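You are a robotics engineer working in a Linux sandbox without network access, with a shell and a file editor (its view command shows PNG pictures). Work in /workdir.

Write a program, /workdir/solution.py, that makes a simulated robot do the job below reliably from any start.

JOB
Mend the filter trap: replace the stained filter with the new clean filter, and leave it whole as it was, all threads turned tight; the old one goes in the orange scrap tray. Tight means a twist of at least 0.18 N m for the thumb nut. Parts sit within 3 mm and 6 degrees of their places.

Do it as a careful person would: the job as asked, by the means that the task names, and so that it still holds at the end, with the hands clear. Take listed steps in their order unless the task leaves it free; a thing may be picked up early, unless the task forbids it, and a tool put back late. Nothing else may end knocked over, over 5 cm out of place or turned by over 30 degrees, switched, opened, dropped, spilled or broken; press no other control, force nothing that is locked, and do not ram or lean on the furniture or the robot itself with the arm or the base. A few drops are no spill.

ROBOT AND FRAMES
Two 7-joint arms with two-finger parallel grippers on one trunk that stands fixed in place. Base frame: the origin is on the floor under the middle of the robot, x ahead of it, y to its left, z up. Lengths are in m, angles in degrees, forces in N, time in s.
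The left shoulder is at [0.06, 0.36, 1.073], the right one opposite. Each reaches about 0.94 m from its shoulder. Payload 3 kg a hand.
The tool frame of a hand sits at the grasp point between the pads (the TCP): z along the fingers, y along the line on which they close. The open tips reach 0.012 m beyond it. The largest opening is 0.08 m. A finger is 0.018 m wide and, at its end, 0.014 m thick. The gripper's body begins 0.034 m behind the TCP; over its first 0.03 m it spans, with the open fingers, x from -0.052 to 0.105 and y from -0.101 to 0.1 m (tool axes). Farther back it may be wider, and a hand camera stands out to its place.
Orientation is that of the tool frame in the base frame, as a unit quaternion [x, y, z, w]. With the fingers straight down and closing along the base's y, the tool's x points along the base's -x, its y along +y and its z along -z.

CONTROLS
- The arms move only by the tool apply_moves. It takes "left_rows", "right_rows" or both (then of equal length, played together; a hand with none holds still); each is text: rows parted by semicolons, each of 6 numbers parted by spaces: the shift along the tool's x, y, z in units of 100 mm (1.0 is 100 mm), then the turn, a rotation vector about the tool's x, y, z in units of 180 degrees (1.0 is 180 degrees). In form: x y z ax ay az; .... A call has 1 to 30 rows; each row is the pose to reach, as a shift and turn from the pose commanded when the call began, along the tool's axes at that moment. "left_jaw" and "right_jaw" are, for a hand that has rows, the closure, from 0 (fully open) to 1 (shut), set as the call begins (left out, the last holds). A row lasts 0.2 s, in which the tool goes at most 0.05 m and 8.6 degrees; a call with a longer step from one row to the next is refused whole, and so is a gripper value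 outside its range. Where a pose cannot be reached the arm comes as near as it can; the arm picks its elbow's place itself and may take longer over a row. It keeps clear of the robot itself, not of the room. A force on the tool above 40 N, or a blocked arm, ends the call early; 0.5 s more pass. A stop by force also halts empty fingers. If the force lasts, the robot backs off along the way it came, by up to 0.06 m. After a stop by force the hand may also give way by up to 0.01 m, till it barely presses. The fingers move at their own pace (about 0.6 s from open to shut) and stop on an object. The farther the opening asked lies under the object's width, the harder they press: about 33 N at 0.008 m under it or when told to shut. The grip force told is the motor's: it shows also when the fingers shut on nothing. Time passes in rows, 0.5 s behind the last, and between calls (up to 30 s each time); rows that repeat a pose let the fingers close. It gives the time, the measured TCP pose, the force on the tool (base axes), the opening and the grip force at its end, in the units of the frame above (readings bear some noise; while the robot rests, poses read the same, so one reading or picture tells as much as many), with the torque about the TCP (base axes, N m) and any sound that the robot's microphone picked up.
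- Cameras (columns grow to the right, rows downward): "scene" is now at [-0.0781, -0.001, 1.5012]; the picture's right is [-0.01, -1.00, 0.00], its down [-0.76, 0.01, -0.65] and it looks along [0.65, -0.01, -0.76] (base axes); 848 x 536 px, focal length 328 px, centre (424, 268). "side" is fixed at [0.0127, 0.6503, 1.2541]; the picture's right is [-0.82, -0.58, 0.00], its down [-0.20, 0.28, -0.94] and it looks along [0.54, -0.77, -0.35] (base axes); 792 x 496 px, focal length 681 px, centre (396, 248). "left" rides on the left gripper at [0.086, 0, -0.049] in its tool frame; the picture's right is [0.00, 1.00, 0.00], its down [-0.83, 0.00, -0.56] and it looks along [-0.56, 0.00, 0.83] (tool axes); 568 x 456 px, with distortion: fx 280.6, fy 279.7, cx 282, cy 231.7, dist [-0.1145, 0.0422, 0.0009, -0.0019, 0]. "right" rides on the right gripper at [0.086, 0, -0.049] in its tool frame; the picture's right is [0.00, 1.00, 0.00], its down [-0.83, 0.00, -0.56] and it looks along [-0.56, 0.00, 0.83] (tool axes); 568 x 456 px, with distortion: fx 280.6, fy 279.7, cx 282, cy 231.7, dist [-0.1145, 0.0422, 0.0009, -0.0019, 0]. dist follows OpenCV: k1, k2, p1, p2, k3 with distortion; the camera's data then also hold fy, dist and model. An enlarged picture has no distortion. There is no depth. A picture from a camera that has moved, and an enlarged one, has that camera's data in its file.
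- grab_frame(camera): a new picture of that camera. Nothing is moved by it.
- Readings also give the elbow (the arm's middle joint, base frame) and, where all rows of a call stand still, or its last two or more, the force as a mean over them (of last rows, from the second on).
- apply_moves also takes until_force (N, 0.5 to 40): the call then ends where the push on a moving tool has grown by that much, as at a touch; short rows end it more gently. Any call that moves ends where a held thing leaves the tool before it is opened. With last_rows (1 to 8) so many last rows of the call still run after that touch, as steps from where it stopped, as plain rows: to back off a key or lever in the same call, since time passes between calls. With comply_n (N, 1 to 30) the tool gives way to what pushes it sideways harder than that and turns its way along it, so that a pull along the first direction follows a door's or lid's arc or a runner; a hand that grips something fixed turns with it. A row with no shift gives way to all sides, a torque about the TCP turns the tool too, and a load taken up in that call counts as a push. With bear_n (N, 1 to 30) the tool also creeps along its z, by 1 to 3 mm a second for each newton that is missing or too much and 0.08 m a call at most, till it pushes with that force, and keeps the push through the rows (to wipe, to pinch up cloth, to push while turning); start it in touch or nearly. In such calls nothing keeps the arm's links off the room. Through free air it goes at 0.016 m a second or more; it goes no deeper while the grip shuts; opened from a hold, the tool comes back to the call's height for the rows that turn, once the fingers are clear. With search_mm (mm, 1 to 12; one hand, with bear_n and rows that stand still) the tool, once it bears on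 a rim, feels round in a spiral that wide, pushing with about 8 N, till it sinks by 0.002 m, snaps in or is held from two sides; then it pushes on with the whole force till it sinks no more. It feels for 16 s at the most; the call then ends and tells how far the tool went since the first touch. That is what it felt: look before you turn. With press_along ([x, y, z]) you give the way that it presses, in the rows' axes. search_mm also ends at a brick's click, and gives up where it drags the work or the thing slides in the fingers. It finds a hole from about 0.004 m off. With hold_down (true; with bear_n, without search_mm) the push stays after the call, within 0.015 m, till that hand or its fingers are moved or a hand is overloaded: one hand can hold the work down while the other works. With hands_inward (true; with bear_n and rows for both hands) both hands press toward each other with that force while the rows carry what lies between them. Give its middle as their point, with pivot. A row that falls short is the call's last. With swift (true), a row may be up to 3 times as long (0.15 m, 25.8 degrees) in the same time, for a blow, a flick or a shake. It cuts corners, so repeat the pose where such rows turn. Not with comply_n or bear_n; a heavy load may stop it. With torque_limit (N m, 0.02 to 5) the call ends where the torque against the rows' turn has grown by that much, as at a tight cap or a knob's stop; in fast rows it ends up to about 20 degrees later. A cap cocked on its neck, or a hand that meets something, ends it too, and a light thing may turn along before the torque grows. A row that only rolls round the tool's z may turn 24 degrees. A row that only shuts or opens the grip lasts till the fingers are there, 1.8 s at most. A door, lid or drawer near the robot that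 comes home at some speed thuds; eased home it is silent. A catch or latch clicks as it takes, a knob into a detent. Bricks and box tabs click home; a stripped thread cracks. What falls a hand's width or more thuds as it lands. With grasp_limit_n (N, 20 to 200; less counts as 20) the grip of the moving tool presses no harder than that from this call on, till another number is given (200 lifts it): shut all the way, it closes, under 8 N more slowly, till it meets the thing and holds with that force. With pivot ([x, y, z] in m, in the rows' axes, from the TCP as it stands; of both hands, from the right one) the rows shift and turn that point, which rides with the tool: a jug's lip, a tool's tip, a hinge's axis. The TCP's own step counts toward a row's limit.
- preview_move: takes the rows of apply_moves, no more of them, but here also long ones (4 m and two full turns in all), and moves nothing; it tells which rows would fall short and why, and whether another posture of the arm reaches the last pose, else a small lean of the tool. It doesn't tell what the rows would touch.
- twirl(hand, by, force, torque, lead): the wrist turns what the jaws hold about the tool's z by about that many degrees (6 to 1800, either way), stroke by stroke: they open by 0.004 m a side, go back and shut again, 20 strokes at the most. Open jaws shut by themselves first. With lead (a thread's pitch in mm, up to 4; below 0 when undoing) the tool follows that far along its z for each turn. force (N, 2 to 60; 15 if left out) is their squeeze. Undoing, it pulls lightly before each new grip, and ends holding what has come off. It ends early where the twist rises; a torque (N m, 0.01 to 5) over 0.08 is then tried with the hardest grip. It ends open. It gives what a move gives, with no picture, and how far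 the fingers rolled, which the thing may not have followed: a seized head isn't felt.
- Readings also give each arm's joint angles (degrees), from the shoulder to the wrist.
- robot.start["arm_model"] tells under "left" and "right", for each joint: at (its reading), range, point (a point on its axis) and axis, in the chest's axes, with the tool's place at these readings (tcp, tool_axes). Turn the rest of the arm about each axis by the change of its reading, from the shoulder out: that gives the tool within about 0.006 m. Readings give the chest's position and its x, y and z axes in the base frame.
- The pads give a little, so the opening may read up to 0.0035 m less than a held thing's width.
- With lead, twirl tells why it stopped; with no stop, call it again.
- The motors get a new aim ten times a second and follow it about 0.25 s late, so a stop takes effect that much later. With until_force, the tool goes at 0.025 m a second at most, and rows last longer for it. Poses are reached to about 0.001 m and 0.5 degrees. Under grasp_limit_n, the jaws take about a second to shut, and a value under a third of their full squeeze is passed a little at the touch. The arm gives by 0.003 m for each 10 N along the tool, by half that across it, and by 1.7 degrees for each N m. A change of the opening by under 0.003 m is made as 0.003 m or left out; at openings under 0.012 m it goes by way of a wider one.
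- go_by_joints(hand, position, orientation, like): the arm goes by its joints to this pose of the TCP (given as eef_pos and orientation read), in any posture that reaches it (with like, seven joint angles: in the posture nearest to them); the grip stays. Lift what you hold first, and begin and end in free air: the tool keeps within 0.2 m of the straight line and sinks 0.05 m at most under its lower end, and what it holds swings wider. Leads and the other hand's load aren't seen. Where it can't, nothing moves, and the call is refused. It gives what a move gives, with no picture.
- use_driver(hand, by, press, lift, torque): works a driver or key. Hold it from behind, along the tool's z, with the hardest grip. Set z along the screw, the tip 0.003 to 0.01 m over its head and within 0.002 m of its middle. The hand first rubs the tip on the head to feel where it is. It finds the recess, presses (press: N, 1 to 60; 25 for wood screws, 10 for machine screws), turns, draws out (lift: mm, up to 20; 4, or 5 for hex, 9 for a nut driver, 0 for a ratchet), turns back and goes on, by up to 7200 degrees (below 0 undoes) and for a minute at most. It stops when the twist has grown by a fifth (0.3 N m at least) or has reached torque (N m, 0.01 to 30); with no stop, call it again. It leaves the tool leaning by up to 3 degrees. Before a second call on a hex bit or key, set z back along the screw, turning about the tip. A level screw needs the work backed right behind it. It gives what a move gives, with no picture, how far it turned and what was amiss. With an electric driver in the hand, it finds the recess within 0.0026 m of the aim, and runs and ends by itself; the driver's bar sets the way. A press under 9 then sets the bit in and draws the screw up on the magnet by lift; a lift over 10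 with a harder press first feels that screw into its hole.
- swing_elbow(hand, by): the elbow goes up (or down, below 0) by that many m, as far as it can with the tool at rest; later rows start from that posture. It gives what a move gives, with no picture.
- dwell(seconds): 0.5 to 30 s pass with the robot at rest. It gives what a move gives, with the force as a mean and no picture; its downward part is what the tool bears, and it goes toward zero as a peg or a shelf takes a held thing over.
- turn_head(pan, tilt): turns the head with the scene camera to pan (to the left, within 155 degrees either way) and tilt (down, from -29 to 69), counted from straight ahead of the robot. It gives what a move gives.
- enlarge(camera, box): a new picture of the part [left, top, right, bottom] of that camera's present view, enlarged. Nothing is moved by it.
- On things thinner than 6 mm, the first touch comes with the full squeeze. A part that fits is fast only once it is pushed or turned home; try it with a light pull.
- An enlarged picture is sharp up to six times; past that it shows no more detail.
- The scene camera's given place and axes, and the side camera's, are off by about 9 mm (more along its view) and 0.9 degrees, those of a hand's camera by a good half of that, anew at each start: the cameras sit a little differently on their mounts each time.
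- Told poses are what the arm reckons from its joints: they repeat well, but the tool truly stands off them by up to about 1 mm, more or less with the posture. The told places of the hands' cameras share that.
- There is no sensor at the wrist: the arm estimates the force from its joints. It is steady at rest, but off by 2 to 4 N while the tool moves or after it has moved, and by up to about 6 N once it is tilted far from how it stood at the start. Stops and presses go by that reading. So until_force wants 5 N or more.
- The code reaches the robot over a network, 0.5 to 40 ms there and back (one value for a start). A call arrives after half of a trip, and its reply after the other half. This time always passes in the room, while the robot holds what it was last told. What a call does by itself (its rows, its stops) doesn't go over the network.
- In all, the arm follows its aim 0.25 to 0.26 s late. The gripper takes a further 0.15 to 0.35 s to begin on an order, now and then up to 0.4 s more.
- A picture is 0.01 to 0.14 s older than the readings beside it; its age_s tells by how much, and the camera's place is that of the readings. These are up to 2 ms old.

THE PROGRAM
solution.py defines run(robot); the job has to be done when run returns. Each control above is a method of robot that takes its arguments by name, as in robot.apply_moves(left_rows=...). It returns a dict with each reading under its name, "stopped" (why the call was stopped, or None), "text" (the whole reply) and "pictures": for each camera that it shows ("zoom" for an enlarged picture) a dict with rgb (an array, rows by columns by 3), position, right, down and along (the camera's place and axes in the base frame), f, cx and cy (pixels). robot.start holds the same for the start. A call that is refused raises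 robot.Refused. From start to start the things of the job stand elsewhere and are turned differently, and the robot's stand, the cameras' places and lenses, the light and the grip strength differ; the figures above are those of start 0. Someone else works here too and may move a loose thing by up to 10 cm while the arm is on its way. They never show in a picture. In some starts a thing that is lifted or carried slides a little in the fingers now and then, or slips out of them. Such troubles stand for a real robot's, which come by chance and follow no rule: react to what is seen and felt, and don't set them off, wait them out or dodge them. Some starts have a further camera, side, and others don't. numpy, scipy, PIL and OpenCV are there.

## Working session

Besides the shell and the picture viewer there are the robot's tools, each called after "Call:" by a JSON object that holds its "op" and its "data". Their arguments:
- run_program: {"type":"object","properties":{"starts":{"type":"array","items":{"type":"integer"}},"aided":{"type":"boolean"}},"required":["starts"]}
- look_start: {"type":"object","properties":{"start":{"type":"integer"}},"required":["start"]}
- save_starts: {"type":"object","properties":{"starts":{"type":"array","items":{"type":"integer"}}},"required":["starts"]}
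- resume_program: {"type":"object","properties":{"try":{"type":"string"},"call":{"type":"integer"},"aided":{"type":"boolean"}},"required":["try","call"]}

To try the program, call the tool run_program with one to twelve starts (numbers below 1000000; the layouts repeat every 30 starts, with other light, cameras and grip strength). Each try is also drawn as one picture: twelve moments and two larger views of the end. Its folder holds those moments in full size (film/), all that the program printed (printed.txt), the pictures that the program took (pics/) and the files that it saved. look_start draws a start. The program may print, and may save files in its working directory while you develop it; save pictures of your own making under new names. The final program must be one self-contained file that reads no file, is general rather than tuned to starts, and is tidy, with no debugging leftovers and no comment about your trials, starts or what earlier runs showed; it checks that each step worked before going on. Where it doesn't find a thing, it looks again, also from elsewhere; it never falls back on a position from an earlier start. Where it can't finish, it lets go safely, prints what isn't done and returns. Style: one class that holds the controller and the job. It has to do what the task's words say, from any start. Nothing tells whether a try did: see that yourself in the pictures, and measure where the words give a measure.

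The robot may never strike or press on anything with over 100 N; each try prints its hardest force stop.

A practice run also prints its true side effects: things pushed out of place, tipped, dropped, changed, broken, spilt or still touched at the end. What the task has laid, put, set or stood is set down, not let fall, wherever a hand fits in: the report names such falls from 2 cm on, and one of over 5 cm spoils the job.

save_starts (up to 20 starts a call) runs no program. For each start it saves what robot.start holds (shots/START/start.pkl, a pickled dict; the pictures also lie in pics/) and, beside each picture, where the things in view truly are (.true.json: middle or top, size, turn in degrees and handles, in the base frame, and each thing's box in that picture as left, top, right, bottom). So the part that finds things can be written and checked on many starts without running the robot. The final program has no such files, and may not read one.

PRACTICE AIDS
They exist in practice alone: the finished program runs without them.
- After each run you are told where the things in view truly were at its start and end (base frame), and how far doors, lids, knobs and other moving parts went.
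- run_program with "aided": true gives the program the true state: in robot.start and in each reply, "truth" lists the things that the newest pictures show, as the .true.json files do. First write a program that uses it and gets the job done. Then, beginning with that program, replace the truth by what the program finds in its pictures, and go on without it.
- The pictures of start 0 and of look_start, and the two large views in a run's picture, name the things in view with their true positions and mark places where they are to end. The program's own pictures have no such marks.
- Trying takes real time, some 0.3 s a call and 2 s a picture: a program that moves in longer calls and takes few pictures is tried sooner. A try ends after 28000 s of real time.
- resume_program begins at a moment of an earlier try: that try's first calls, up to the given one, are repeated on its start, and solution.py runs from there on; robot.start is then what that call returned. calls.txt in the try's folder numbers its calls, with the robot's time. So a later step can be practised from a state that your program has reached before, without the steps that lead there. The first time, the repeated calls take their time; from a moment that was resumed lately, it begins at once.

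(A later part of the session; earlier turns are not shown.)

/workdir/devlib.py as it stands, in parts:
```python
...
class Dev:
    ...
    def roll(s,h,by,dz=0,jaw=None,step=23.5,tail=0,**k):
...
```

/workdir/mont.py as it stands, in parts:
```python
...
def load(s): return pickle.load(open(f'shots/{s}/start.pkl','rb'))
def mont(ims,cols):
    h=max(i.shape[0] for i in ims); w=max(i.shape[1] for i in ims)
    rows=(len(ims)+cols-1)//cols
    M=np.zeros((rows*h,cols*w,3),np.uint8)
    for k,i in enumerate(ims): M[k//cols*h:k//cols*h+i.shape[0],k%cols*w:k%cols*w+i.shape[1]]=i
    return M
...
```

View /workdir/v/a.png

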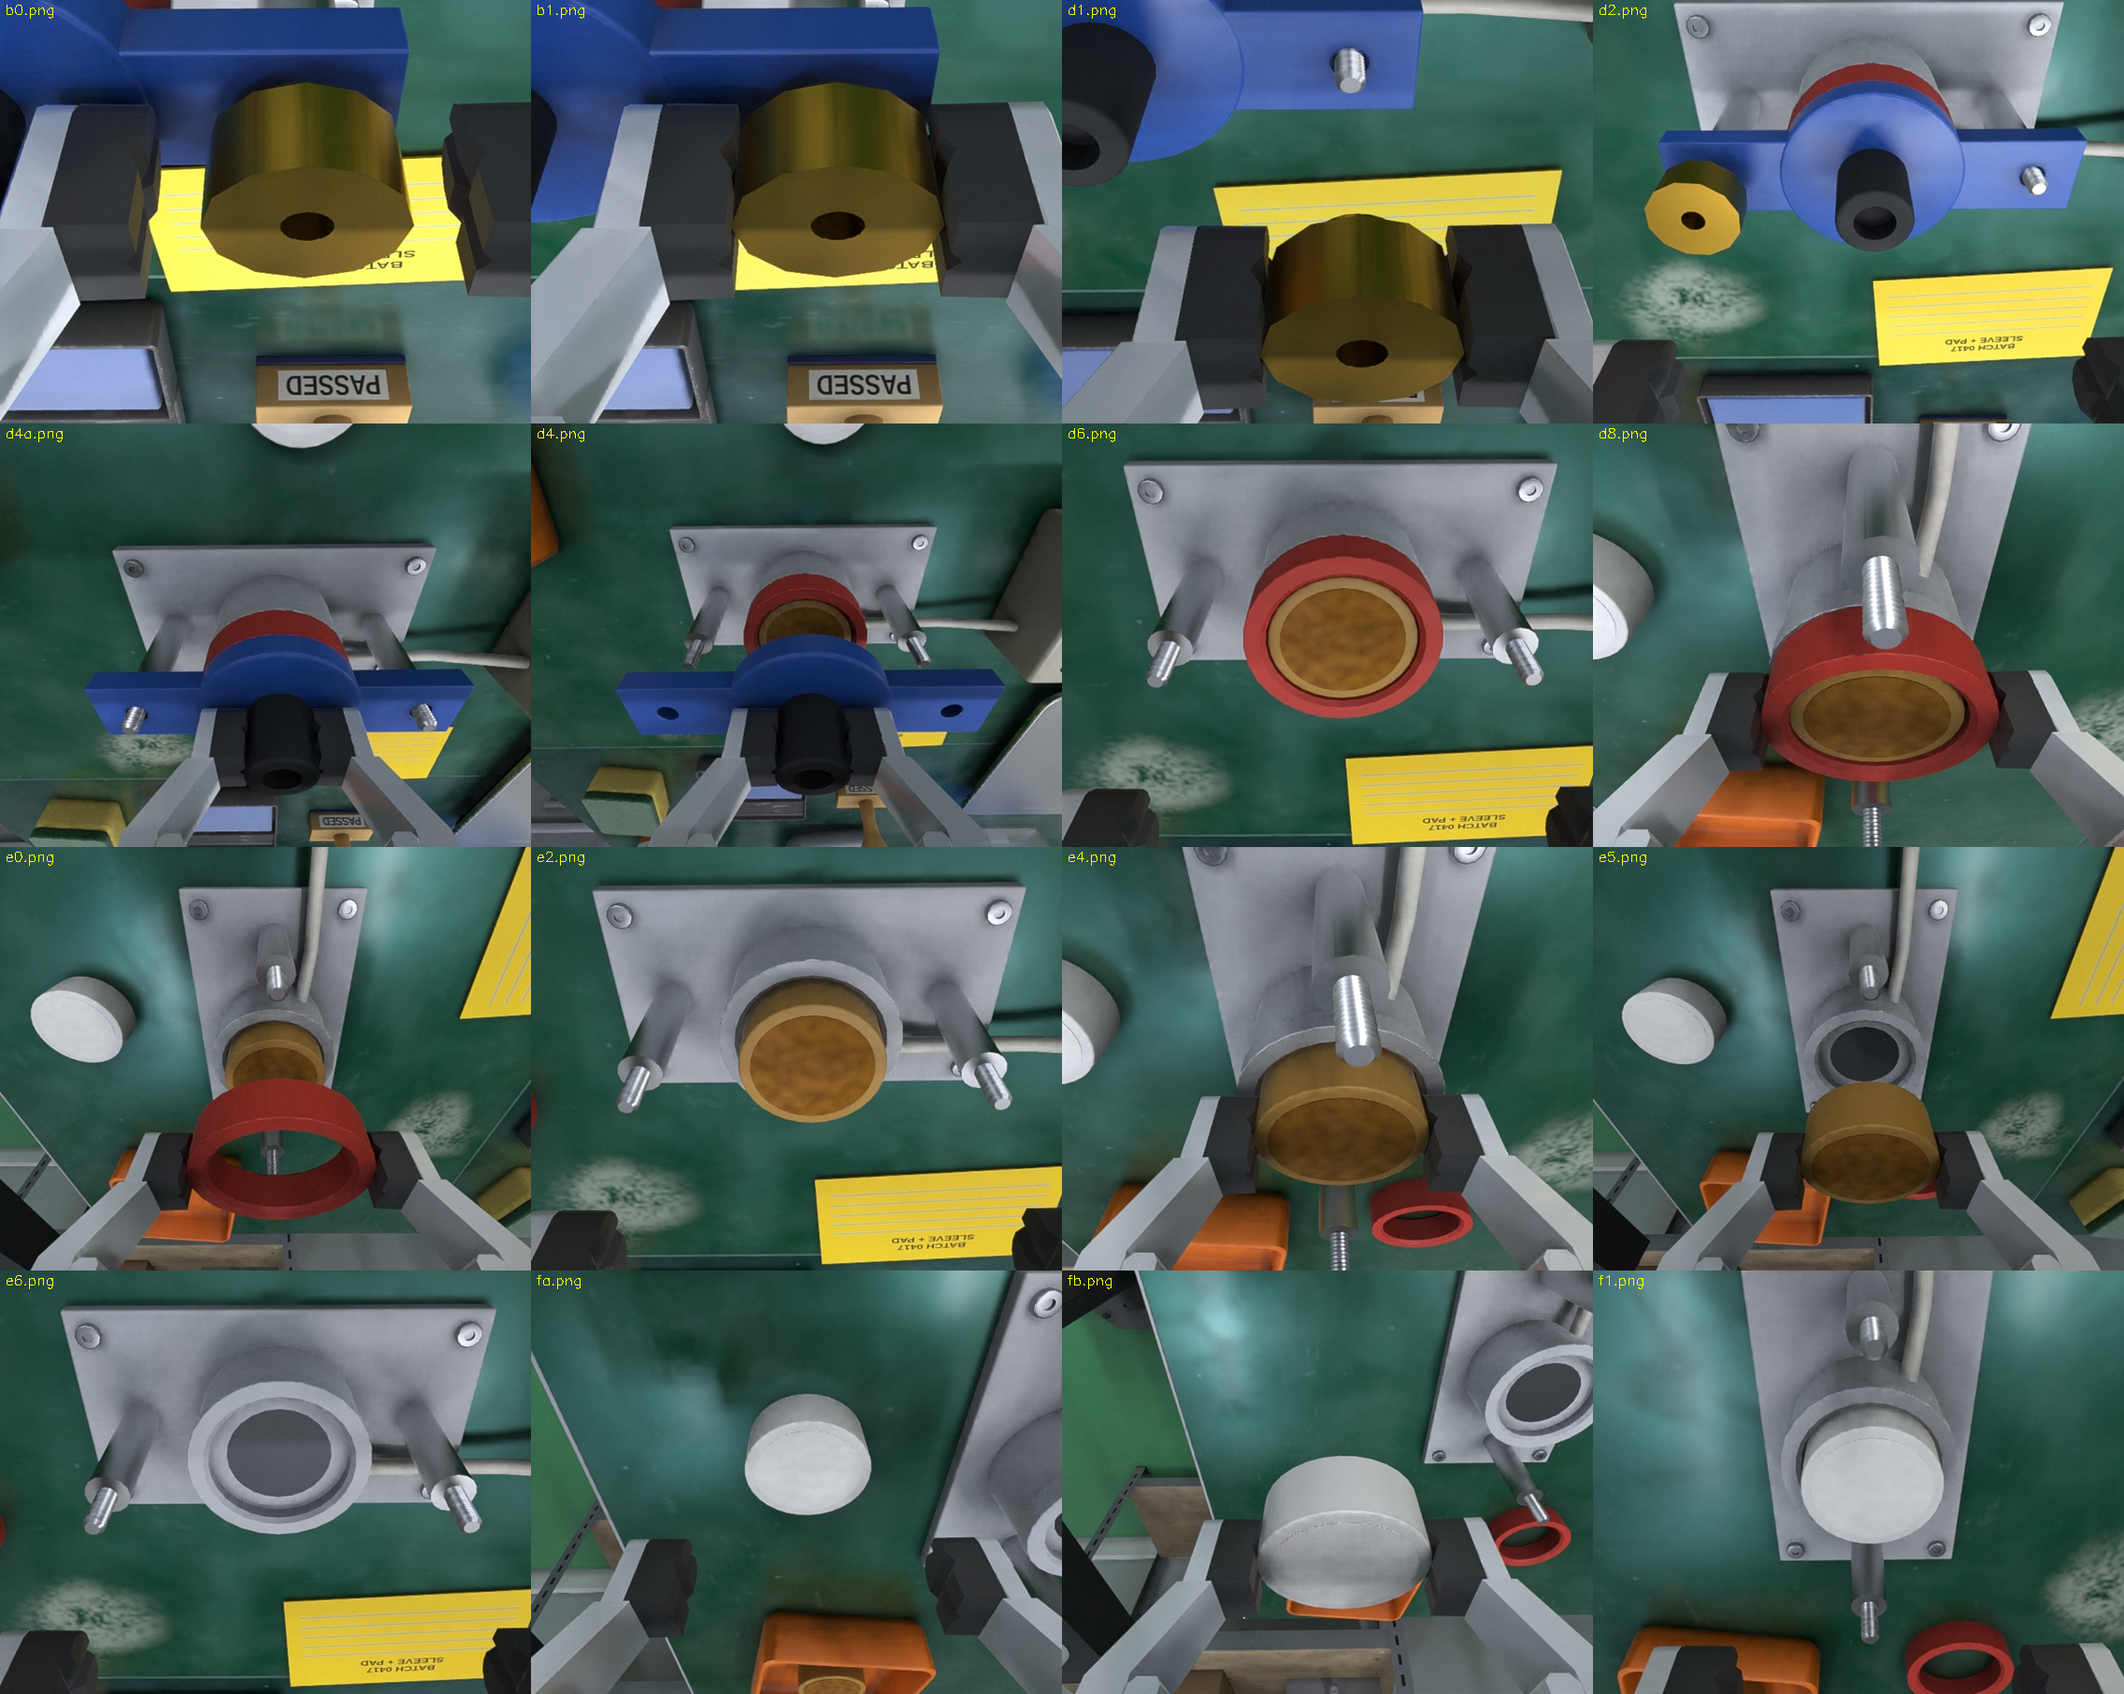

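View /workdir/v/b.png

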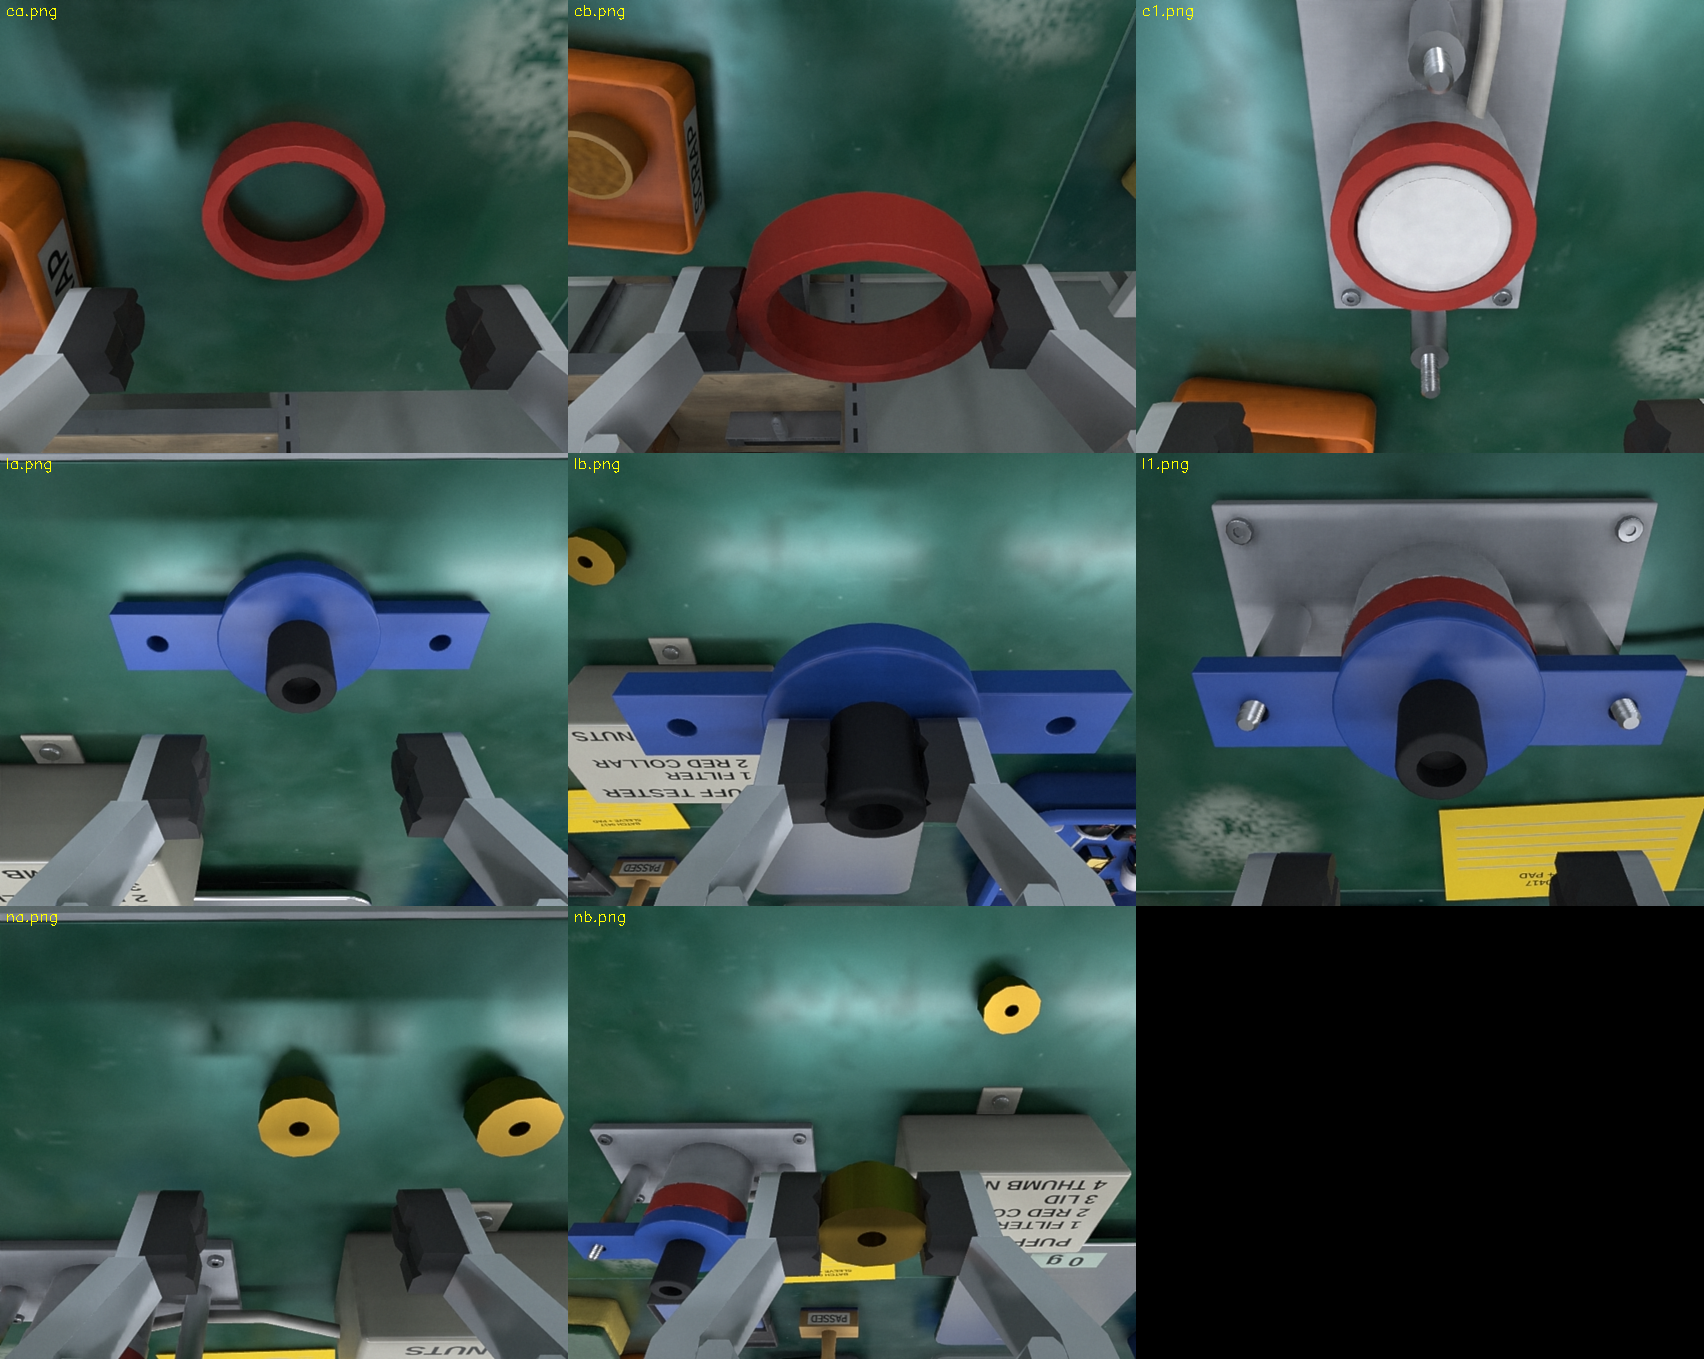

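```bash
cd /workdir; python - <<'E'
import pickle,numpy as np
d=pickle.load(open('runs/012_start0/left3.pkl','rb'))
print({k:v for k,v in d['pic'].items() if k!='rgb'})
print(d['last']['left_eef_pos'],d['last']['left_orientation'])
print([t for t in d['truth'] if 'nut' in t['name'] or 'lid' in t['name']])
s=pickle.load(open('shots/0/start.pkl','rb'))
print(s['arm_model'])
print({k:v for k,v in s['pictures']['left'].items() if k!='rgb'})
for i in range(30):
    s=pickle.load(open(f'shots/{i}/start.pkl','rb'))
    print(i,s['chest position'],s['head pan, tilt'],s['left_eef_pos'],s['left_orientation'],s['right_eef_pos'],s['right_orientation'],np.round(s['pictures']['scene']['position'],3),round(s['pictures']['scene']['f']),[round(float(p['rgb'].mean())) for p in s['pictures'].values()])
E
grep "^go right" runs/012_start21/printed.txt
```

```text
{'position': array([0.4957, 0.0942, 0.9486]), 'right': array([0.5154, 0.857 , 0.0017]), 'down': array([ 0.7105, -0.4285,  0.5582]), 'along': array([ 0.4789, -0.2865, -0.8297]), 'f': 457.6, 'cx': 282.5, 'cy': 221.9, 'age_s': 0.03}
[0.5697, 0.0497, 0.9001] [0.268, 0.963, 0.001, -0.002]
[{'name': 'trap lid', 'centre': [0.57, 0.05, 0.825], 'size': [0.128, 0.058, 0.03], 'yaw': -90.0, 'tilt': 0, 'foot_top_z': [0.81, 0.84]}, {'name': 'thumb nut', 'centre': [0.57, 0.1, 0.826], 'size': [0.026, 0.026, 0.016], 'yaw': -90.0, 'tilt': 0, 'foot_top_z': [0.818, 0.834]}, {'name': 'thumb nut', 'centre': [0.57, 0.0, 0.826], 'size': [0.026, 0.026, 0.016], 'yaw': -90.0, 'tilt': 0, 'foot_top_z': [0.818, 0.834]}]
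{'left': {'at': [2.78, -13.44, 6.17, 130.46, 1.62, 62.91, 8.03], 'range': [[-164.0, 164.0], [-99.0, 99.0], [-164.0, 164.0], [6.0, 174.0], [-164.0, 164.0], [-33.0, 179.0], [-209.0, 119.0]], 'point': [[0.06, 0.36, 0.0], [0.06, 0.36, 0.0], [-0.0134, 0.3636, 0.3073], [0.0659, 0.3508, 0.3264], [0.4413, 0.2954, 0.225], [0.4413, 0.2954, 0.225], [0.5284, 0.2831, 0.118]], 'axis': [[0.0, 0.0, -1.0], [0.0485, 0.9988, 0.0], [0.2322, -0.0113, -0.9726], [0.1526, 0.988, 0.025], [-0.8815, 0.1246, 0.4554], [0.1399, 0.9902, -0.0002], [-0.0001, 0.0002, 1.0]], 'slides': [False, False, False, False, False, False, False], 'tcp': [0.5284, 0.2831, 0.018], 'tool_axes': [[-1.0, 0.0002, -0.0001], [0.0002, 1.0, -0.0002], [0.0001, -0.0002, -1.0]]}, 'right': {'at': [5.77, 4.68, 5.0, 104.81, -0.45, 70.48, 10.87], 'range': [[-164.0, 164.0], [-99.0, 99.0], [-164.0, 164.0], [6.0, 174.0], [-164.0, 164.0], [-33.0, 179.0], [-209.0, 119.0]], 'point': [[0.06, -0.36, 0.0], [0.06, -0.36, 0.0], [0.0856, -0.3574, 0.3149], [0.1664, -0.342, 0.3082], [0.5491, -0.269, 0.258], [0.5491, -0.269, 0.258], [0.6356, -0.2524, 0.1511]], 'axis': [[0.0, 0.0, 1.0], [-0.1006, 0.9949, 0.0], [0.0812, 0.0082, 0.9967], [-0.1866, 0.9824, 0.0071], [0.9258, 0.1782, -0.3334], [-0.1892, 0.9819, -0.0003], [0.0009, -0.0002, -1.0]], 'slides': [False, False, False, False, False, False, False], 'tcp': [0.6356, -0.2524, 0.0511], 'tool_axes': [[-1.0, -0.0006, -0.0009], [-0.0006, 1.0, -0.0002], [0.0009, -0.0002, -1.0]]}}
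{'position': array([0.4418, 0.2835, 1.1392]), 'right': array([-7.0e-04,  1.0e+00,  1.1e-03]), 'down': array([0.827 , 0.    , 0.5622]), 'along': array([ 0.5622,  0.0013, -0.827 ]), 'f': 280.6, 'cx': 282.0, 'cy': 231.7, 'fy': 279.7, 'dist': array([-0.1145,  0.0422,  0.0009, -0.0019,  0.    ]), 'model': 'radial', 'age_s': 0.045}
0 [-0.0, 0.0001, 1.073] [-0.7, 49.4] [0.5283, 0.283, 1.0909] [0.0, 1.0, 0.0, 0.0] [0.6356, -0.2525, 1.1242] [0.0, 1.0, 0.0, 0.001] [-7.800e-02 -1.000e-03  1.501e+00] 328 [31, 88, 83, 92]
1 [-0.0002, 0.0, 1.0732] [-4.2, 45.1] [0.6555, 0.2352, 1.0577] [0.001, 1.0, 0.001, 0.0] [0.5954, -0.2006, 1.13] [0.0, 1.0, 0.0, 0.0] [-0.074 -0.007  1.508] 375 [101, 91, 96, 95]
2 [-0.0001, 0.0001, 1.073] [10.7, 44.6] [0.4412, 0.3201, 1.0443] [0.0, 1.0, 0.0, 0.0] [0.6232, -0.1152, 1.106] [0.0, 1.0, 0.0, 0.0] [-0.075  0.017  1.509] 325 [102, 66, 74, 99]
3 [-0.0002, -0.0002, 1.073] [2.5, 44.7] [0.4889, 0.1688, 1.044] [0.0, 1.0, 0.0, 0.0] [0.5205, -0.251, 1.1121] [0.0, 1.0, 0.0, -0.001] [-0.073  0.004  1.508] 439 [91, 80, 91, 101]
4 [0.0, -0.0001, 1.073] [9.8, 49.8] [0.621, 0.2976, 1.0528] [0.0, 1.0, -0.001, 0.0] [0.651, -0.2197, 1.0442] [0.001, 1.0, 0.0, 0.0] [-0.08   0.014  1.501] 426 [97, 95, 109, 109]
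5 [-0.0, 0.0001, 1.0729] [-2.8, 43.6] [0.5388, 0.2311, 1.0473] [0.001, 1.0, 0.0, -0.001] [0.6282, -0.2566, 1.0876] [0.0, 1.0, 0.0, 0.0] [-0.072 -0.004  1.51 ] 420 [97, 78, 86, 84]
6 [0.0001, -0.0001, 1.0732] [-0.2, 48.2] [0.4653, 0.2858, 1.0574] [0.001, 1.0, 0.0, 0.0] [0.633, -0.2536, 1.1222] [0.0, 1.0, 0.0, 0.0] [-0.077 -0.     1.503] 348 [104, 98, 99, 109]
7 [-0.0, 0.0, 1.0729] [6.2, 42.4] [0.5827, 0.3721, 1.1061] [0.001, 1.0, 0.0, 0.0] [0.4052, -0.0666, 1.0882] [0.0, 1.0, 0.0, 0.0] [-0.072  0.01   1.512] 425 [89, 90, 83, 97]
8 [0.0001, 0.0001, 1.073] [3.6, 47.6] [0.461, 0.2969, 1.0556] [-0.001, 1.0, -0.001, 0.0] [0.4791, -0.0786, 1.0244] [0.001, 1.0, 0.0, 0.001] [-0.076  0.005  1.504] 406 [106, 104, 91, 109]
9 [0.0001, -0.0001, 1.0731] [7.5, 45.5] [0.582, 0.3017, 1.0502] [0.0, 1.0, 0.0, 0.0] [0.651, -0.1652, 1.078] [0.0, 1.0, 0.0, 0.0] [-0.075  0.012  1.507] 408 [91, 93, 76, 82]
10 [0.0001, -0.0, 1.073] [-10.8, 51.9] [0.5982, 0.242, 1.1257] [0.0, 1.0, 0.0, 0.0] [0.5395, -0.2511, 1.0239] [-0.001, 1.0, 0.0, 0.0] [-0.082 -0.016  1.498] 383 [100, 93, 93, 101]
11 [-0.0001, 0.0002, 1.0732] [-2.3, 47.3] [0.5368, 0.272, 1.1023] [0.0, 1.0, 0.0, 0.0] [0.5598, -0.1826, 1.0326] [0.0, 1.0, 0.0, 0.0] [-0.076 -0.003  1.504] 424 [112, 94, 90, 114]
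12 [0.0001, 0.0001, 1.073] [6.0, 50.4] [0.5108, 0.3152, 1.1014] [0.0, 1.0, 0.0, 0.0] [0.6114, -0.2755, 1.1161] [0.0, 1.0, 0.0, 0.0] [-0.08   0.009  1.5  ] 398 [109, 100, 103, 106]
13 [-0.0001, 0.0, 1.0731] [-6.4, 42.2] [0.5326, 0.2212, 1.046] [0.0, 1.0, 0.0, 0.0] [0.5887, -0.2367, 1.0714] [0.001, 1.0, 0.0, 0.0] [-0.072 -0.01   1.512] 394 [96, 78, 88, 93]
14 [0.0002, 0.0, 1.073] [-8.5, 49.9] [0.5512, 0.2215, 1.0496] [0.001, 1.0, 0.0, 0.0] [0.5671, -0.2206, 1.1294] [-0.001, 1.0, 0.0, 0.0] [-0.08  -0.013  1.5  ] 433 [102, 83, 91, 115]
15 [0.0, -0.0002, 1.0732] [6.4, 45.6] [0.5096, 0.319, 1.027] [0.001, 1.0, 0.0, 0.0] [0.5764, -0.1485, 1.0558] [0.0, 1.0, 0.0, 0.0] [-0.075  0.01   1.507] 399 [115, 94, 88, 88]
16 [0.0002, 0.0001, 1.0732] [5.8, 47.3] [0.5598, 0.3194, 1.0978] [0.0, 1.0, 0.0, 0.0] [0.5677, -0.1479, 1.0808] [0.0, 1.0, 0.0, 0.0] [-0.076  0.009  1.504] 404 [92, 81, 91, 84]
17 [-0.0, 0.0002, 1.0731] [5.6, 45.0] [0.5167, 0.3987, 1.1046] [0.0, 1.0, 0.0, 0.0] [0.4075, -0.0502, 1.0621] [0.0, 1.0, 0.0, 0.0] [-0.074  0.009  1.508] 376 [116, 96, 95, 103]
18 [0.0, -0.0001, 1.0731] [1.4, 46.5] [0.5052, 0.283, 1.0982] [-0.001, 1.0, -0.001, 0.0] [0.5434, -0.1226, 1.0778] [0.0, 1.0, 0.0, 0.0] [-0.075  0.002  1.506] 426 [93, 87, 91, 94]
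19 [-0.0, -0.0001, 1.073] [0.1, 46.1] [0.5116, 0.334, 1.1232] [0.001, 1.0, 0.0, -0.001] [0.5093, -0.0893, 1.076] [-0.001, 1.0, 0.001, 0.001] [-0.075  0.     1.506] 361 [110, 103, 111, 107]
20 [0.0001, -0.0002, 1.073] [6.8, 45.3] [0.4971, 0.3281, 1.0409] [0.0, 1.0, 0.0, 0.0] [0.5306, -0.125, 1.0477] [-0.001, 1.0, 0.0, -0.001] [-0.074  0.011  1.508] 389 [86, 73, 93, 94]
21 [-0.0001, 0.0002, 1.073] [6.4, 50.3] [0.4978, 0.3237, 1.0868] [0.0, 1.0, 0.0, 0.0] [0.6545, -0.1397, 1.0243] [-0.001, 1.0, 0.0, -0.001] [-0.08  0.01  1.5 ] 427 [93, 89, 96, 94]
22 [-0.0001, 0.0001, 1.0729] [1.5, 45.4] [0.5775, 0.3197, 1.1248] [0.002, 1.0, 0.001, 0.001] [0.5411, -0.1478, 1.1258] [0.0, 1.0, 0.001, 0.0] [-0.074  0.002  1.508] 409 [93, 83, 86, 101]
23 [0.0, 0.0002, 1.0731] [-3.2, 42.4] [0.5933, 0.2103, 1.0223] [0.001, 1.0, 0.0, 0.0] [0.597, -0.277, 1.1154] [0.001, 1.0, 0.0, 0.0] [-0.071 -0.005  1.512] 409 [83, 83, 86, 95]
24 [-0.0001, 0.0001, 1.073] [1.0, 49.7] [0.5557, 0.2593, 1.0698] [0.002, 1.0, 0.001, -0.001] [0.5521, -0.2545, 1.0661] [0.001, 1.0, 0.0, 0.001] [-0.078  0.002  1.501] 354 [113, 108, 113, 108]
25 [-0.0001, 0.0, 1.073] [4.6, 42.0] [0.5095, 0.3322, 1.0667] [0.0, 1.0, 0.0, 0.0] [0.6004, -0.2552, 1.0302] [-0.002, 1.0, -0.002, 0.0] [-0.071  0.008  1.513] 368 [93, 79, 79, 90]
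26 [-0.0, 0.0001, 1.0729] [-2.7, 45.3] [0.5539, 0.135, 1.1296] [0.0, 1.0, 0.001, 0.0] [0.4735, -0.2121, 1.0346] [0.0, 1.0, 0.0, 0.0] [-0.074 -0.004  1.508] 366 [103, 83, 93, 100]
27 [-0.0, 0.0002, 1.073] [8.0, 48.4] [0.5548, 0.3944, 1.0831] [-0.001, 1.0, 0.0, 0.0] [0.4083, -0.0394, 1.0723] [0.0, 1.0, -0.001, -0.001] [-0.078  0.012  1.503] 406 [110, 88, 106, 104]
28 [0.0, 0.0, 1.073] [0.7, 41.7] [0.524, 0.2229, 1.0262] [0.0, 1.0, 0.0, 0.0] [0.5992, -0.2131, 1.0873] [-0.001, 1.0, 0.0, 0.001] [-7.100e-02  1.000e-03  1.513e+00] 400 [93, 75, 89, 91]
29 [0.0001, 0.0, 1.0731] [-5.4, 45.6] [0.5224, 0.1759, 1.1054] [0.002, 1.0, -0.001, 0.0] [0.5234, -0.2178, 1.1158] [0.0, 1.0, 0.0, 0.001] [-0.075 -0.008  1.507] 335 [94, 78, 89, 87]
go right [ 0.42 -0.3   1.08] 0 [0. 0.] err [-0.4  0.2 -0.7] [0.   0.   0.11] [9.9, -33.2, -0.3, 149.5, -0.2, 63.7, 9.6] None 3.6
go right [0.57  0.2   1.025] 48 [0. 0.] err [-0.1  0.1 -0.2] [ 0.05 -0.1   0.12] [37.0, 44.6, 18.0, 60.6, -13.1, 76.5, 5.3] None 25.4
go right [0.57 0.2  0.9 ] -37 [0. 0.] err [0.2 0.  0.1] [-0.15 -0.07 -0.02] [45.4, 49.2, 3.4, 69.3, -3.1, 61.7, 86.4] None 28.4
go right [0.5327 0.195  0.9284] 8 [  0. -20.] err [-0.3149 -0.4751  0.3338] [-0.09  0.03  0.11] [49.1, 34.2, 2.6, 95.1, -24.5, 38.6, 60.9] None 30.6
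go right [0.57 0.2  0.9 ] 48 [0. 0.] err [ 0.3 -0.3  0.1] [0.21 0.09 0.23] [35.8, 50.4, 17.9, 69.4, -15.3, 62.3, 6.7] None 32.6
go right [0.5395 0.2277 0.927 ] 48 [22.  0.] err [ 2.3659 -1.4457 -1.7902] [0.98 1.09 0.04] [49.6, 50.6, 9.0, 64.0, -28.9, 71.3, 18.7] None 33.9
go right [0.6005 0.1723 0.927 ] 48 [-22.   0.] err [ 1.9341 -1.5543 -3.4902] [1.01 0.79 0.13] [22.6, 53.9, 27.3, 64.5, 1.4, 68.0, -8.2] None 36.0
go right [0.57  0.2   0.985] 88 [0. 0.] err [ 3.3 -2.5 -2.5] [ 0.75  0.88 -0.27] [31.4, 47.1, 25.4, 64.8, -18.0, 71.8, -32.4] None 37.9
go right [0.57 0.2  0.9 ] 133 [0. 0.] err [ 1.7 -1.  -2.8] [ 0.83  0.76 -0.07] [27.7, 53.7, 30.4, 68.6, -25.7, 64.2, -73.9] None 39.9
go right [ 0.42 -0.3   1.08] 0 [0. 0.] err [ 4.  -4.6 -8.7] [ 1.15  0.8  -0.23] [-8.4, -32.8, 15.2, 149.2, 10.4, 63.7, -0.1] None 44.0
```

```bash
cd /workdir; grep -n "" runs/012_start21/calls.txt | sed -n 22,40p | cut -c1-400; python - <<'E'
import pickle
for k in (3,4,5):
    d=pickle.load(open(f'runs/012_start21/right{k}.pkl','rb'))
    print(d['last']['text'][:1500]); print([k for k in d['last']])
E
```

```text
22:22 22.2 s apply_moves
23:23 25.4 s apply_moves
24:24 25.4 s enlarge
25:25 28.4 s apply_moves
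26:26 28.4 s enlarge
27:27 30.6 s apply_moves
28:28 30.7 s enlarge
29:29 32.6 s apply_moves
30:30 32.6 s enlarge
31:31 33.9 s apply_moves
32:32 33.9 s enlarge
33:33 36.0 s apply_moves
34:34 36.0 s enlarge
35:35 37.9 s apply_moves
36:36 37.9 s enlarge
37:37 39.9 s apply_moves
38:38 39.9 s enlarge
39:39 44.0 s apply_moves
40:40 44.0 s preview_move
t: 32.6
left_eef_pos: [0.4199, 0.4, 1.0801]
left_orientation: [0.0, 1.0, 0.001, 0.002]
left_ft_force: [-1.8, 3.1, -1.1]
left_wrist_torque: [-0.33, -0.11, 0.01]
left_opening: 0.08
left_finger_force: 0.1
left_joint angles: [6.8, -34.7, -12.0, 149.9, -7.7, 64.2, 0.3]
left_elbow: [-0.0511, 0.3909, 1.3791]
right_eef_pos: [0.5703, 0.1997, 0.9001]
right_orientation: [-0.406, 0.914, 0.002, 0.0]
right_ft_force: [-0.2, 1.0, -0.2]
right_wrist_torque: [-0.06, -0.15, -0.1]
right_opening: 0.08
right_finger_force: 0.1
right_joint angles: [35.8, 50.4, 17.9, 69.4, -15.3, 62.3, 6.7]
right_elbow: [0.283, -0.1682, 1.214]
right joints allow a turn about the tool's z of: [120.0, -230.0]
chest position: [0.0, 0.0002, 1.073]
chest axes: [[1.0, 0.0, 0.0], [0.0, 1.0, 0.0], [0.0, 0.0, 1.0]]
head pan, tilt: [6.4, 50.3]
['stopped', 'text', 't', 'left_eef_pos', 'left_orientation', 'left_ft_force', 'left_wrist_torque', 'left_opening', 'left_finger_force', 'left_joint angles', 'left_elbow', 'right_eef_pos', 'right_orientation', 'right_ft_force', 'right_wrist_torque', 'right_opening', 'right_finger_force', 'right_joint angles', 'right_elbow', "right joints allow a turn about the tool's z of", 'chest position', 'chest axes', 'head pan, tilt', 'truth']
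t: 33.9
left_eef_pos: [0.4197, 0.4001, 1.0801]
left_orientation: [-0.001, 1.0, 0.001, 0.002]
left_ft_force: [-2.2, 2.4, -1.3]
left_wrist_torque: [-0.25, -0.14, 0.01]
left_opening: 0.08
left_finger_force: 0.0
left_joint angles: [6.8, -34.7, -12.0, 149.9, -7.6, 64.2, 0.3]
left_elbow: [-0.0511, 0.3909, 1.3791]
right_eef_pos: [0.5419, 0.2263, 0.9252]
right_orientation: [-0.398, 0.9, -0.163, 0.072]
right_ft_force: [1.2, 2.0, -3.0]
right_wrist_torque: [-0.16, -0.03, 0.07]
right_opening: 0.08
right_finger_force: 0.1
right_joint angles: [49.6, 50.6, 9.0, 64.0, -28.9, 71.3, 18.7]
right_elbow: [0.2418, -0.126, 1.2111]
right joints allow a turn about the tool's z of: [110.0, -10.0]
chest position: [-0.0001, 0.0003, 1.073]
chest axes: [[1.0, 0.0001, 0.0], [-0.0001, 1.0, 0.0], [0.0, 0.0, 1.0]]
head pan, tilt: [6.4, 50.3]
['stopped', 'text', 't', 'left_eef_pos', 'left_orientation', 'left_ft_force', 'left_wrist_torque', 'left_opening', 'left_finger_force', 'left_joint angles', 'left_elbow', 'right_eef_pos', 'right_orientation', 'right_ft_force', 'right_wrist_torque', 'right_opening', 'right_finger_force', 'right_joint angles', 'right_elbow', "right joints allow a turn about the tool's z of", 'chest position', 'chest axes', 'head pan, tilt', 'truth']
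t: 36.0
left_eef_pos: [0.42, 0.3998, 1.0801]
left_orientation: [0.0, 1.0, 0.001, 0.002]
left_ft_force: [-2.1, 2.5, -1.3]
left_wrist_torque: [-0.28, -0.14, 0.0]
left_opening: 0.08
left_finger_force: 0.1
left_joint angles: [6.8, -34.7, -12.0, 149.9, -7.6, 64.2, 0.3]
left_elbow: [-0.0502, 0.39, 1.379]
right_eef_pos: [0.6024, 0.1707, 0.9235]
right_orientation: [-0.397, 0.895, 0.185, -0.08]
right_ft_force: [-0.2, 0.4, 1.1]
right_wrist_torque: [-0.05, 0.01, -0.13]
right_opening: 0.08
right_finger_force: 0.0
right_joint angles: [22.6, 53.9, 27.3, 64.5, 1.4, 68.0, -8.2]
right_elbow: [0.3211, -0.2099, 1.1999]
right joints allow a turn about the tool's z of: [140.0, -220.0]
chest position: [-0.0001, 0.0001, 1.073]
chest axes: [[1.0, -0.0001, 0.0], [0.0001, 1.0, 0.0], [0.0, 0.0, 1.0]]
head pan, tilt: [6.4, 50.3]
['stopped', 'text', 't', 'left_eef_pos', 'left_orientation', 'left_ft_force', 'left_wrist_torque', 'left_opening', 'left_finger_force', 'left_joint angles', 'left_elbow', 'right_eef_pos', 'right_orientation', 'right_ft_force', 'right_wrist_torque', 'right_opening', 'right_finger_force', 'right_joint angles', 'right_elbow', "right joints allow a turn about the tool's z of", 'chest position', 'chest axes', 'head pan, tilt', 'truth']
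```

```bash
mkdir -p /workdir/src; cd /workdir/src; cat > vis0.py <<'E'
import numpy as np, cv2
from scipy.spatial.transform import Rotation
from scipy.ndimage import map_coordinates

def frame(p=(0,0,0), R=None):
    T=np.eye(4); T[:3,3]=p
    if R is not None: T[:3,:3]=R
    return T
def screw(v): return frame(v[:3],Rotation.from_rotvec(v[3:]).as_matrix())
def unscrew(T): return np.r_[T[:3,3],Rotation.from_matrix(T[:3,:3]).as_rotvec()]
def upright(p,yaw=0.): return frame(p,Rotation.from_euler('z',yaw,degrees=True).as_matrix())
inv=np.linalg.inv
def carry(T,P): return np.asarray(P)@T[:3,:3].T+T[:3,3]
def ring(r,n=48,x=0.,y=0.):
    a=np.arange(n)*2*np.pi/n
    return np.c_[x+r*np.cos(a),y+r*np.sin(a)]
def rect(a,b,x=0.,y=0.): return np.array([[a,b],[-a,b],[-a,-b],[a,-b]])+[x,y]
def prism(poly,z0,z1):
    e=np.roll(poly,-1,0)-poly; n=np.c_[e[:,1],-e[:,0]]; n/=np.linalg.norm(n,axis=1)[:,None]
    return dict(poly=poly,z0=z0,z1=z1,A=np.r_[np.c_[n,np.zeros(len(n))],[[0,0,1],[0,0,-1]]],b=np.r_[(n*poly).sum(1),z1,-z0])
def loop(poly,z,step=0.0015):
    P,D=[],[]
    for a,b in zip(poly,np.roll(poly,-1,0)):
        L=np.linalg.norm(b-a); n=max(1,round(L/step))
        for t in (np.arange(n)+.5)/n: P.append([*(a+t*(b-a)),z]); D.append([*((b-a)/L),0])
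    return np.c_[P,D]
def hidden(P,eye,solids,slack=0.0002):
    out=np.zeros(len(P),bool); d=eye-P
    for s in solids:
        num=s['b']-slack-P@s['A'].T; den=d@s['A'].T
        den=np.where(np.abs(den)<1e-12,1e-12,den); t=num/den
        out|=np.minimum(np.where(den>0,t,1).min(1),1)>np.where(den<0,t,0).max(1).clip(0)
    return out
def view_of(pic,fix=np.eye(4)):
    rgb=pic['rgb'].astype(np.float32); rgb*=100/rgb.mean()
    R=Rotation.from_matrix(np.c_[pic['right'],pic['down'],pic['along']]).as_matrix()
    told=frame(pic['position'],R)
    return dict(rgb=rgb,told=told,T=told@fix,f=pic['f'],c=np.array([pic['cx'],pic['cy']]),smooth=cv2.GaussianBlur(rgb,(0,0),0.8))
def pixels(view,P):
    Q=carry(inv(view['T']),P)
    return view['c']+view['f']*Q[...,:2]/np.maximum(Q[...,2:],1e-3)
def sample(img,uv):
    return cv2.remap(img,uv[...,0].astype(np.float32),uv[...,1].astype(np.float32),cv2.INTER_LINEAR,borderMode=cv2.BORDER_REPLICATE)
def outline(view,model,T):
    eye=carry(inv(T),view['T'][:3,3]); E=model['edges']
    keep=~hidden(E[:,:3],eye,model['solids']); idx=np.nonzero(keep)[0]; E=E[keep]
    uv=pixels(view,carry(T,E[:,:3])); t=pixels(view,carry(T,E[:,:3]+1e-4*E[:,3:6]))-uv
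    n=np.c_[t[:,1],-t[:,0]]/(np.linalg.norm(t,axis=1)[:,None]+1e-9)
    h,w=view['rgb'].shape[:2]; ok=(uv>3).all(1)&(uv[:,0]<w-4)&(uv[:,1]<h-4)
    return E[ok,:3],uv[ok],n[ok],idx[ok]
def nearest_edges(view,uv,n,reach):
    s=np.arange(-reach-1,reach+1.01,0.5)
    prof=sample(view['smooth'],uv[:,None]+n[:,None]*s[None,:,None])
    g=np.linalg.norm(prof[:,2:]-prof[:,:-2],axis=2); s=s[1:-1]
    peak=(g[:,1:-1]>=g[:,:-2])&(g[:,1:-1]>g[:,2:])
    score=peak*np.sqrt(np.minimum(g[:,1:-1],30))*np.exp(-0.5*(s[1:-1]/(0.8*reach))**2)
    k=score.argmax(1)+1; i=np.arange(len(k)); a,b,c=g[i,k-1],g[i,k],g[i,k+1]
    off=s[k]+0.25*(a-c)/np.minimum(a-2*b+c,-1e-6)
    return np.where(score.max(1)>0,off,0),np.where(score.max(1)>0,b,0)
def refine(view,model,T,sigma,reaches=(8,6,4,3,2,2)):
    T0=T; W=np.diag(1/np.square(sigma))
    for reach in reaches:
        P,uv,n,idx=outline(view,model,T)
        off,g=nearest_edges(view,uv,n,reach)
        J=np.stack([((pixels(view,carry(T@screw(1e-5*e),P))-uv)*n).sum(1)/1e-5 for e in np.eye(6)],1)
        x=np.zeros(6); away=unscrew(inv(T0)@T)
        for _ in range(4):
            w=np.clip((g-2)/8,0,1)/(1+((off-J@x)/(reach/4))**2)
            H=J.T@(J*w[:,None])
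            x=np.linalg.solve(H+W,J.T@(w*off)-W@away)
        T=T@screw(x)
    res=off-J@x
    return dict(T=T,H=H,good=np.mean((np.abs(res)<1)&(g>3)),res=res,g=g,uv=uv,n=n,idx=idx,P=P)
def draw(view,fit,scale=2):
    im=cv2.resize(np.clip(view['rgb'],0,255).astype(np.uint8)[...,::-1],None,fx=scale,fy=scale,interpolation=cv2.INTER_CUBIC)
    for u,r,g in zip(fit['uv'],fit['res'],fit['g']):
        cv2.circle(im,tuple(int(round(x)) for x in (u+.5)*scale-.5),1,(0,255,0) if abs(r)<1 and g>3 else (0,0,255),-1)
    return im
E
cat > t1.py <<'E'
from vis0 import *
import pickle,sys
sys.path.insert(0,'..'); from mont import mont
np.set_printoptions(precision=2,suppress=True,linewidth=160)
def trap():
    L={}
    L['bar top']=loop(rect(.064,.013),.058); L['bar bot']=loop(rect(.064,.013),.050)
    L['disc top']=loop(ring(.029,96),.058); L['disc bot']=loop(ring(.029,96),.050)
    L['collar bot']=loop(ring(.029,96),.036)
    L['plate']=loop(rect(.07,.04),.006)
    L['noz hole']=loop(ring(.006,24),.080); L['noz top']=loop(ring(.011,36),.080);L['noz bot']=loop(ring(.011,36),.058)
    for x in(-.05,.05):
        L['nut top%g'%x]=loop(ring(.013,12,x),.074); L['nut bot%g'%x]=loop(ring(.013,12,x),.062); L['nut hole%g'%x]=loop(ring(.00325,16,x),.074)
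    S=[prism(rect(.064,.013),.05,.058),prism(ring(.029),.006,.058),prism(ring(.011),.058,.08)]+[prism(ring(.013,12,x),.062,.074) for x in(-.05,.05)]
    return dict(edges=np.concatenate(list(L.values())),solids=S,names=np.concatenate([[k]*len(v) for k,v in L.items()]))
M=trap()
if __name__=='__main__':
  ims=[]
  for k in (0,1,3,5):
    d=pickle.load(open(f'../runs/012_start0/left{k}.pkl','rb')); v=view_of(d['pic'])
    T=upright([.57,.05,.76],-90)
    f=refine(v,M,T,[.01]*3+[.03]*3,(20,14,10,8,6,4,3,2,2))
    print(k,f['good'],unscrew(inv(T)@f['T'])*1000); ims.append(draw(v,f))
  cv2.imwrite('../v/a.png',mont(ims,2))
E
python t1.py
```

```text
0 0.8034188034188035 [-5.09 -1.78  2.89 -7.94 -2.57  5.89]
1 0.7783641160949868 [-1.46  4.42  3.24 -1.5   7.76  4.9 ]
3 0.8256624825662483 [-5.23 -1.35  3.39 -6.09 -0.07  4.77]
5 0.7894736842105263 [-3.88 -2.29  4.14 -8.43 -1.8   6.76]
```

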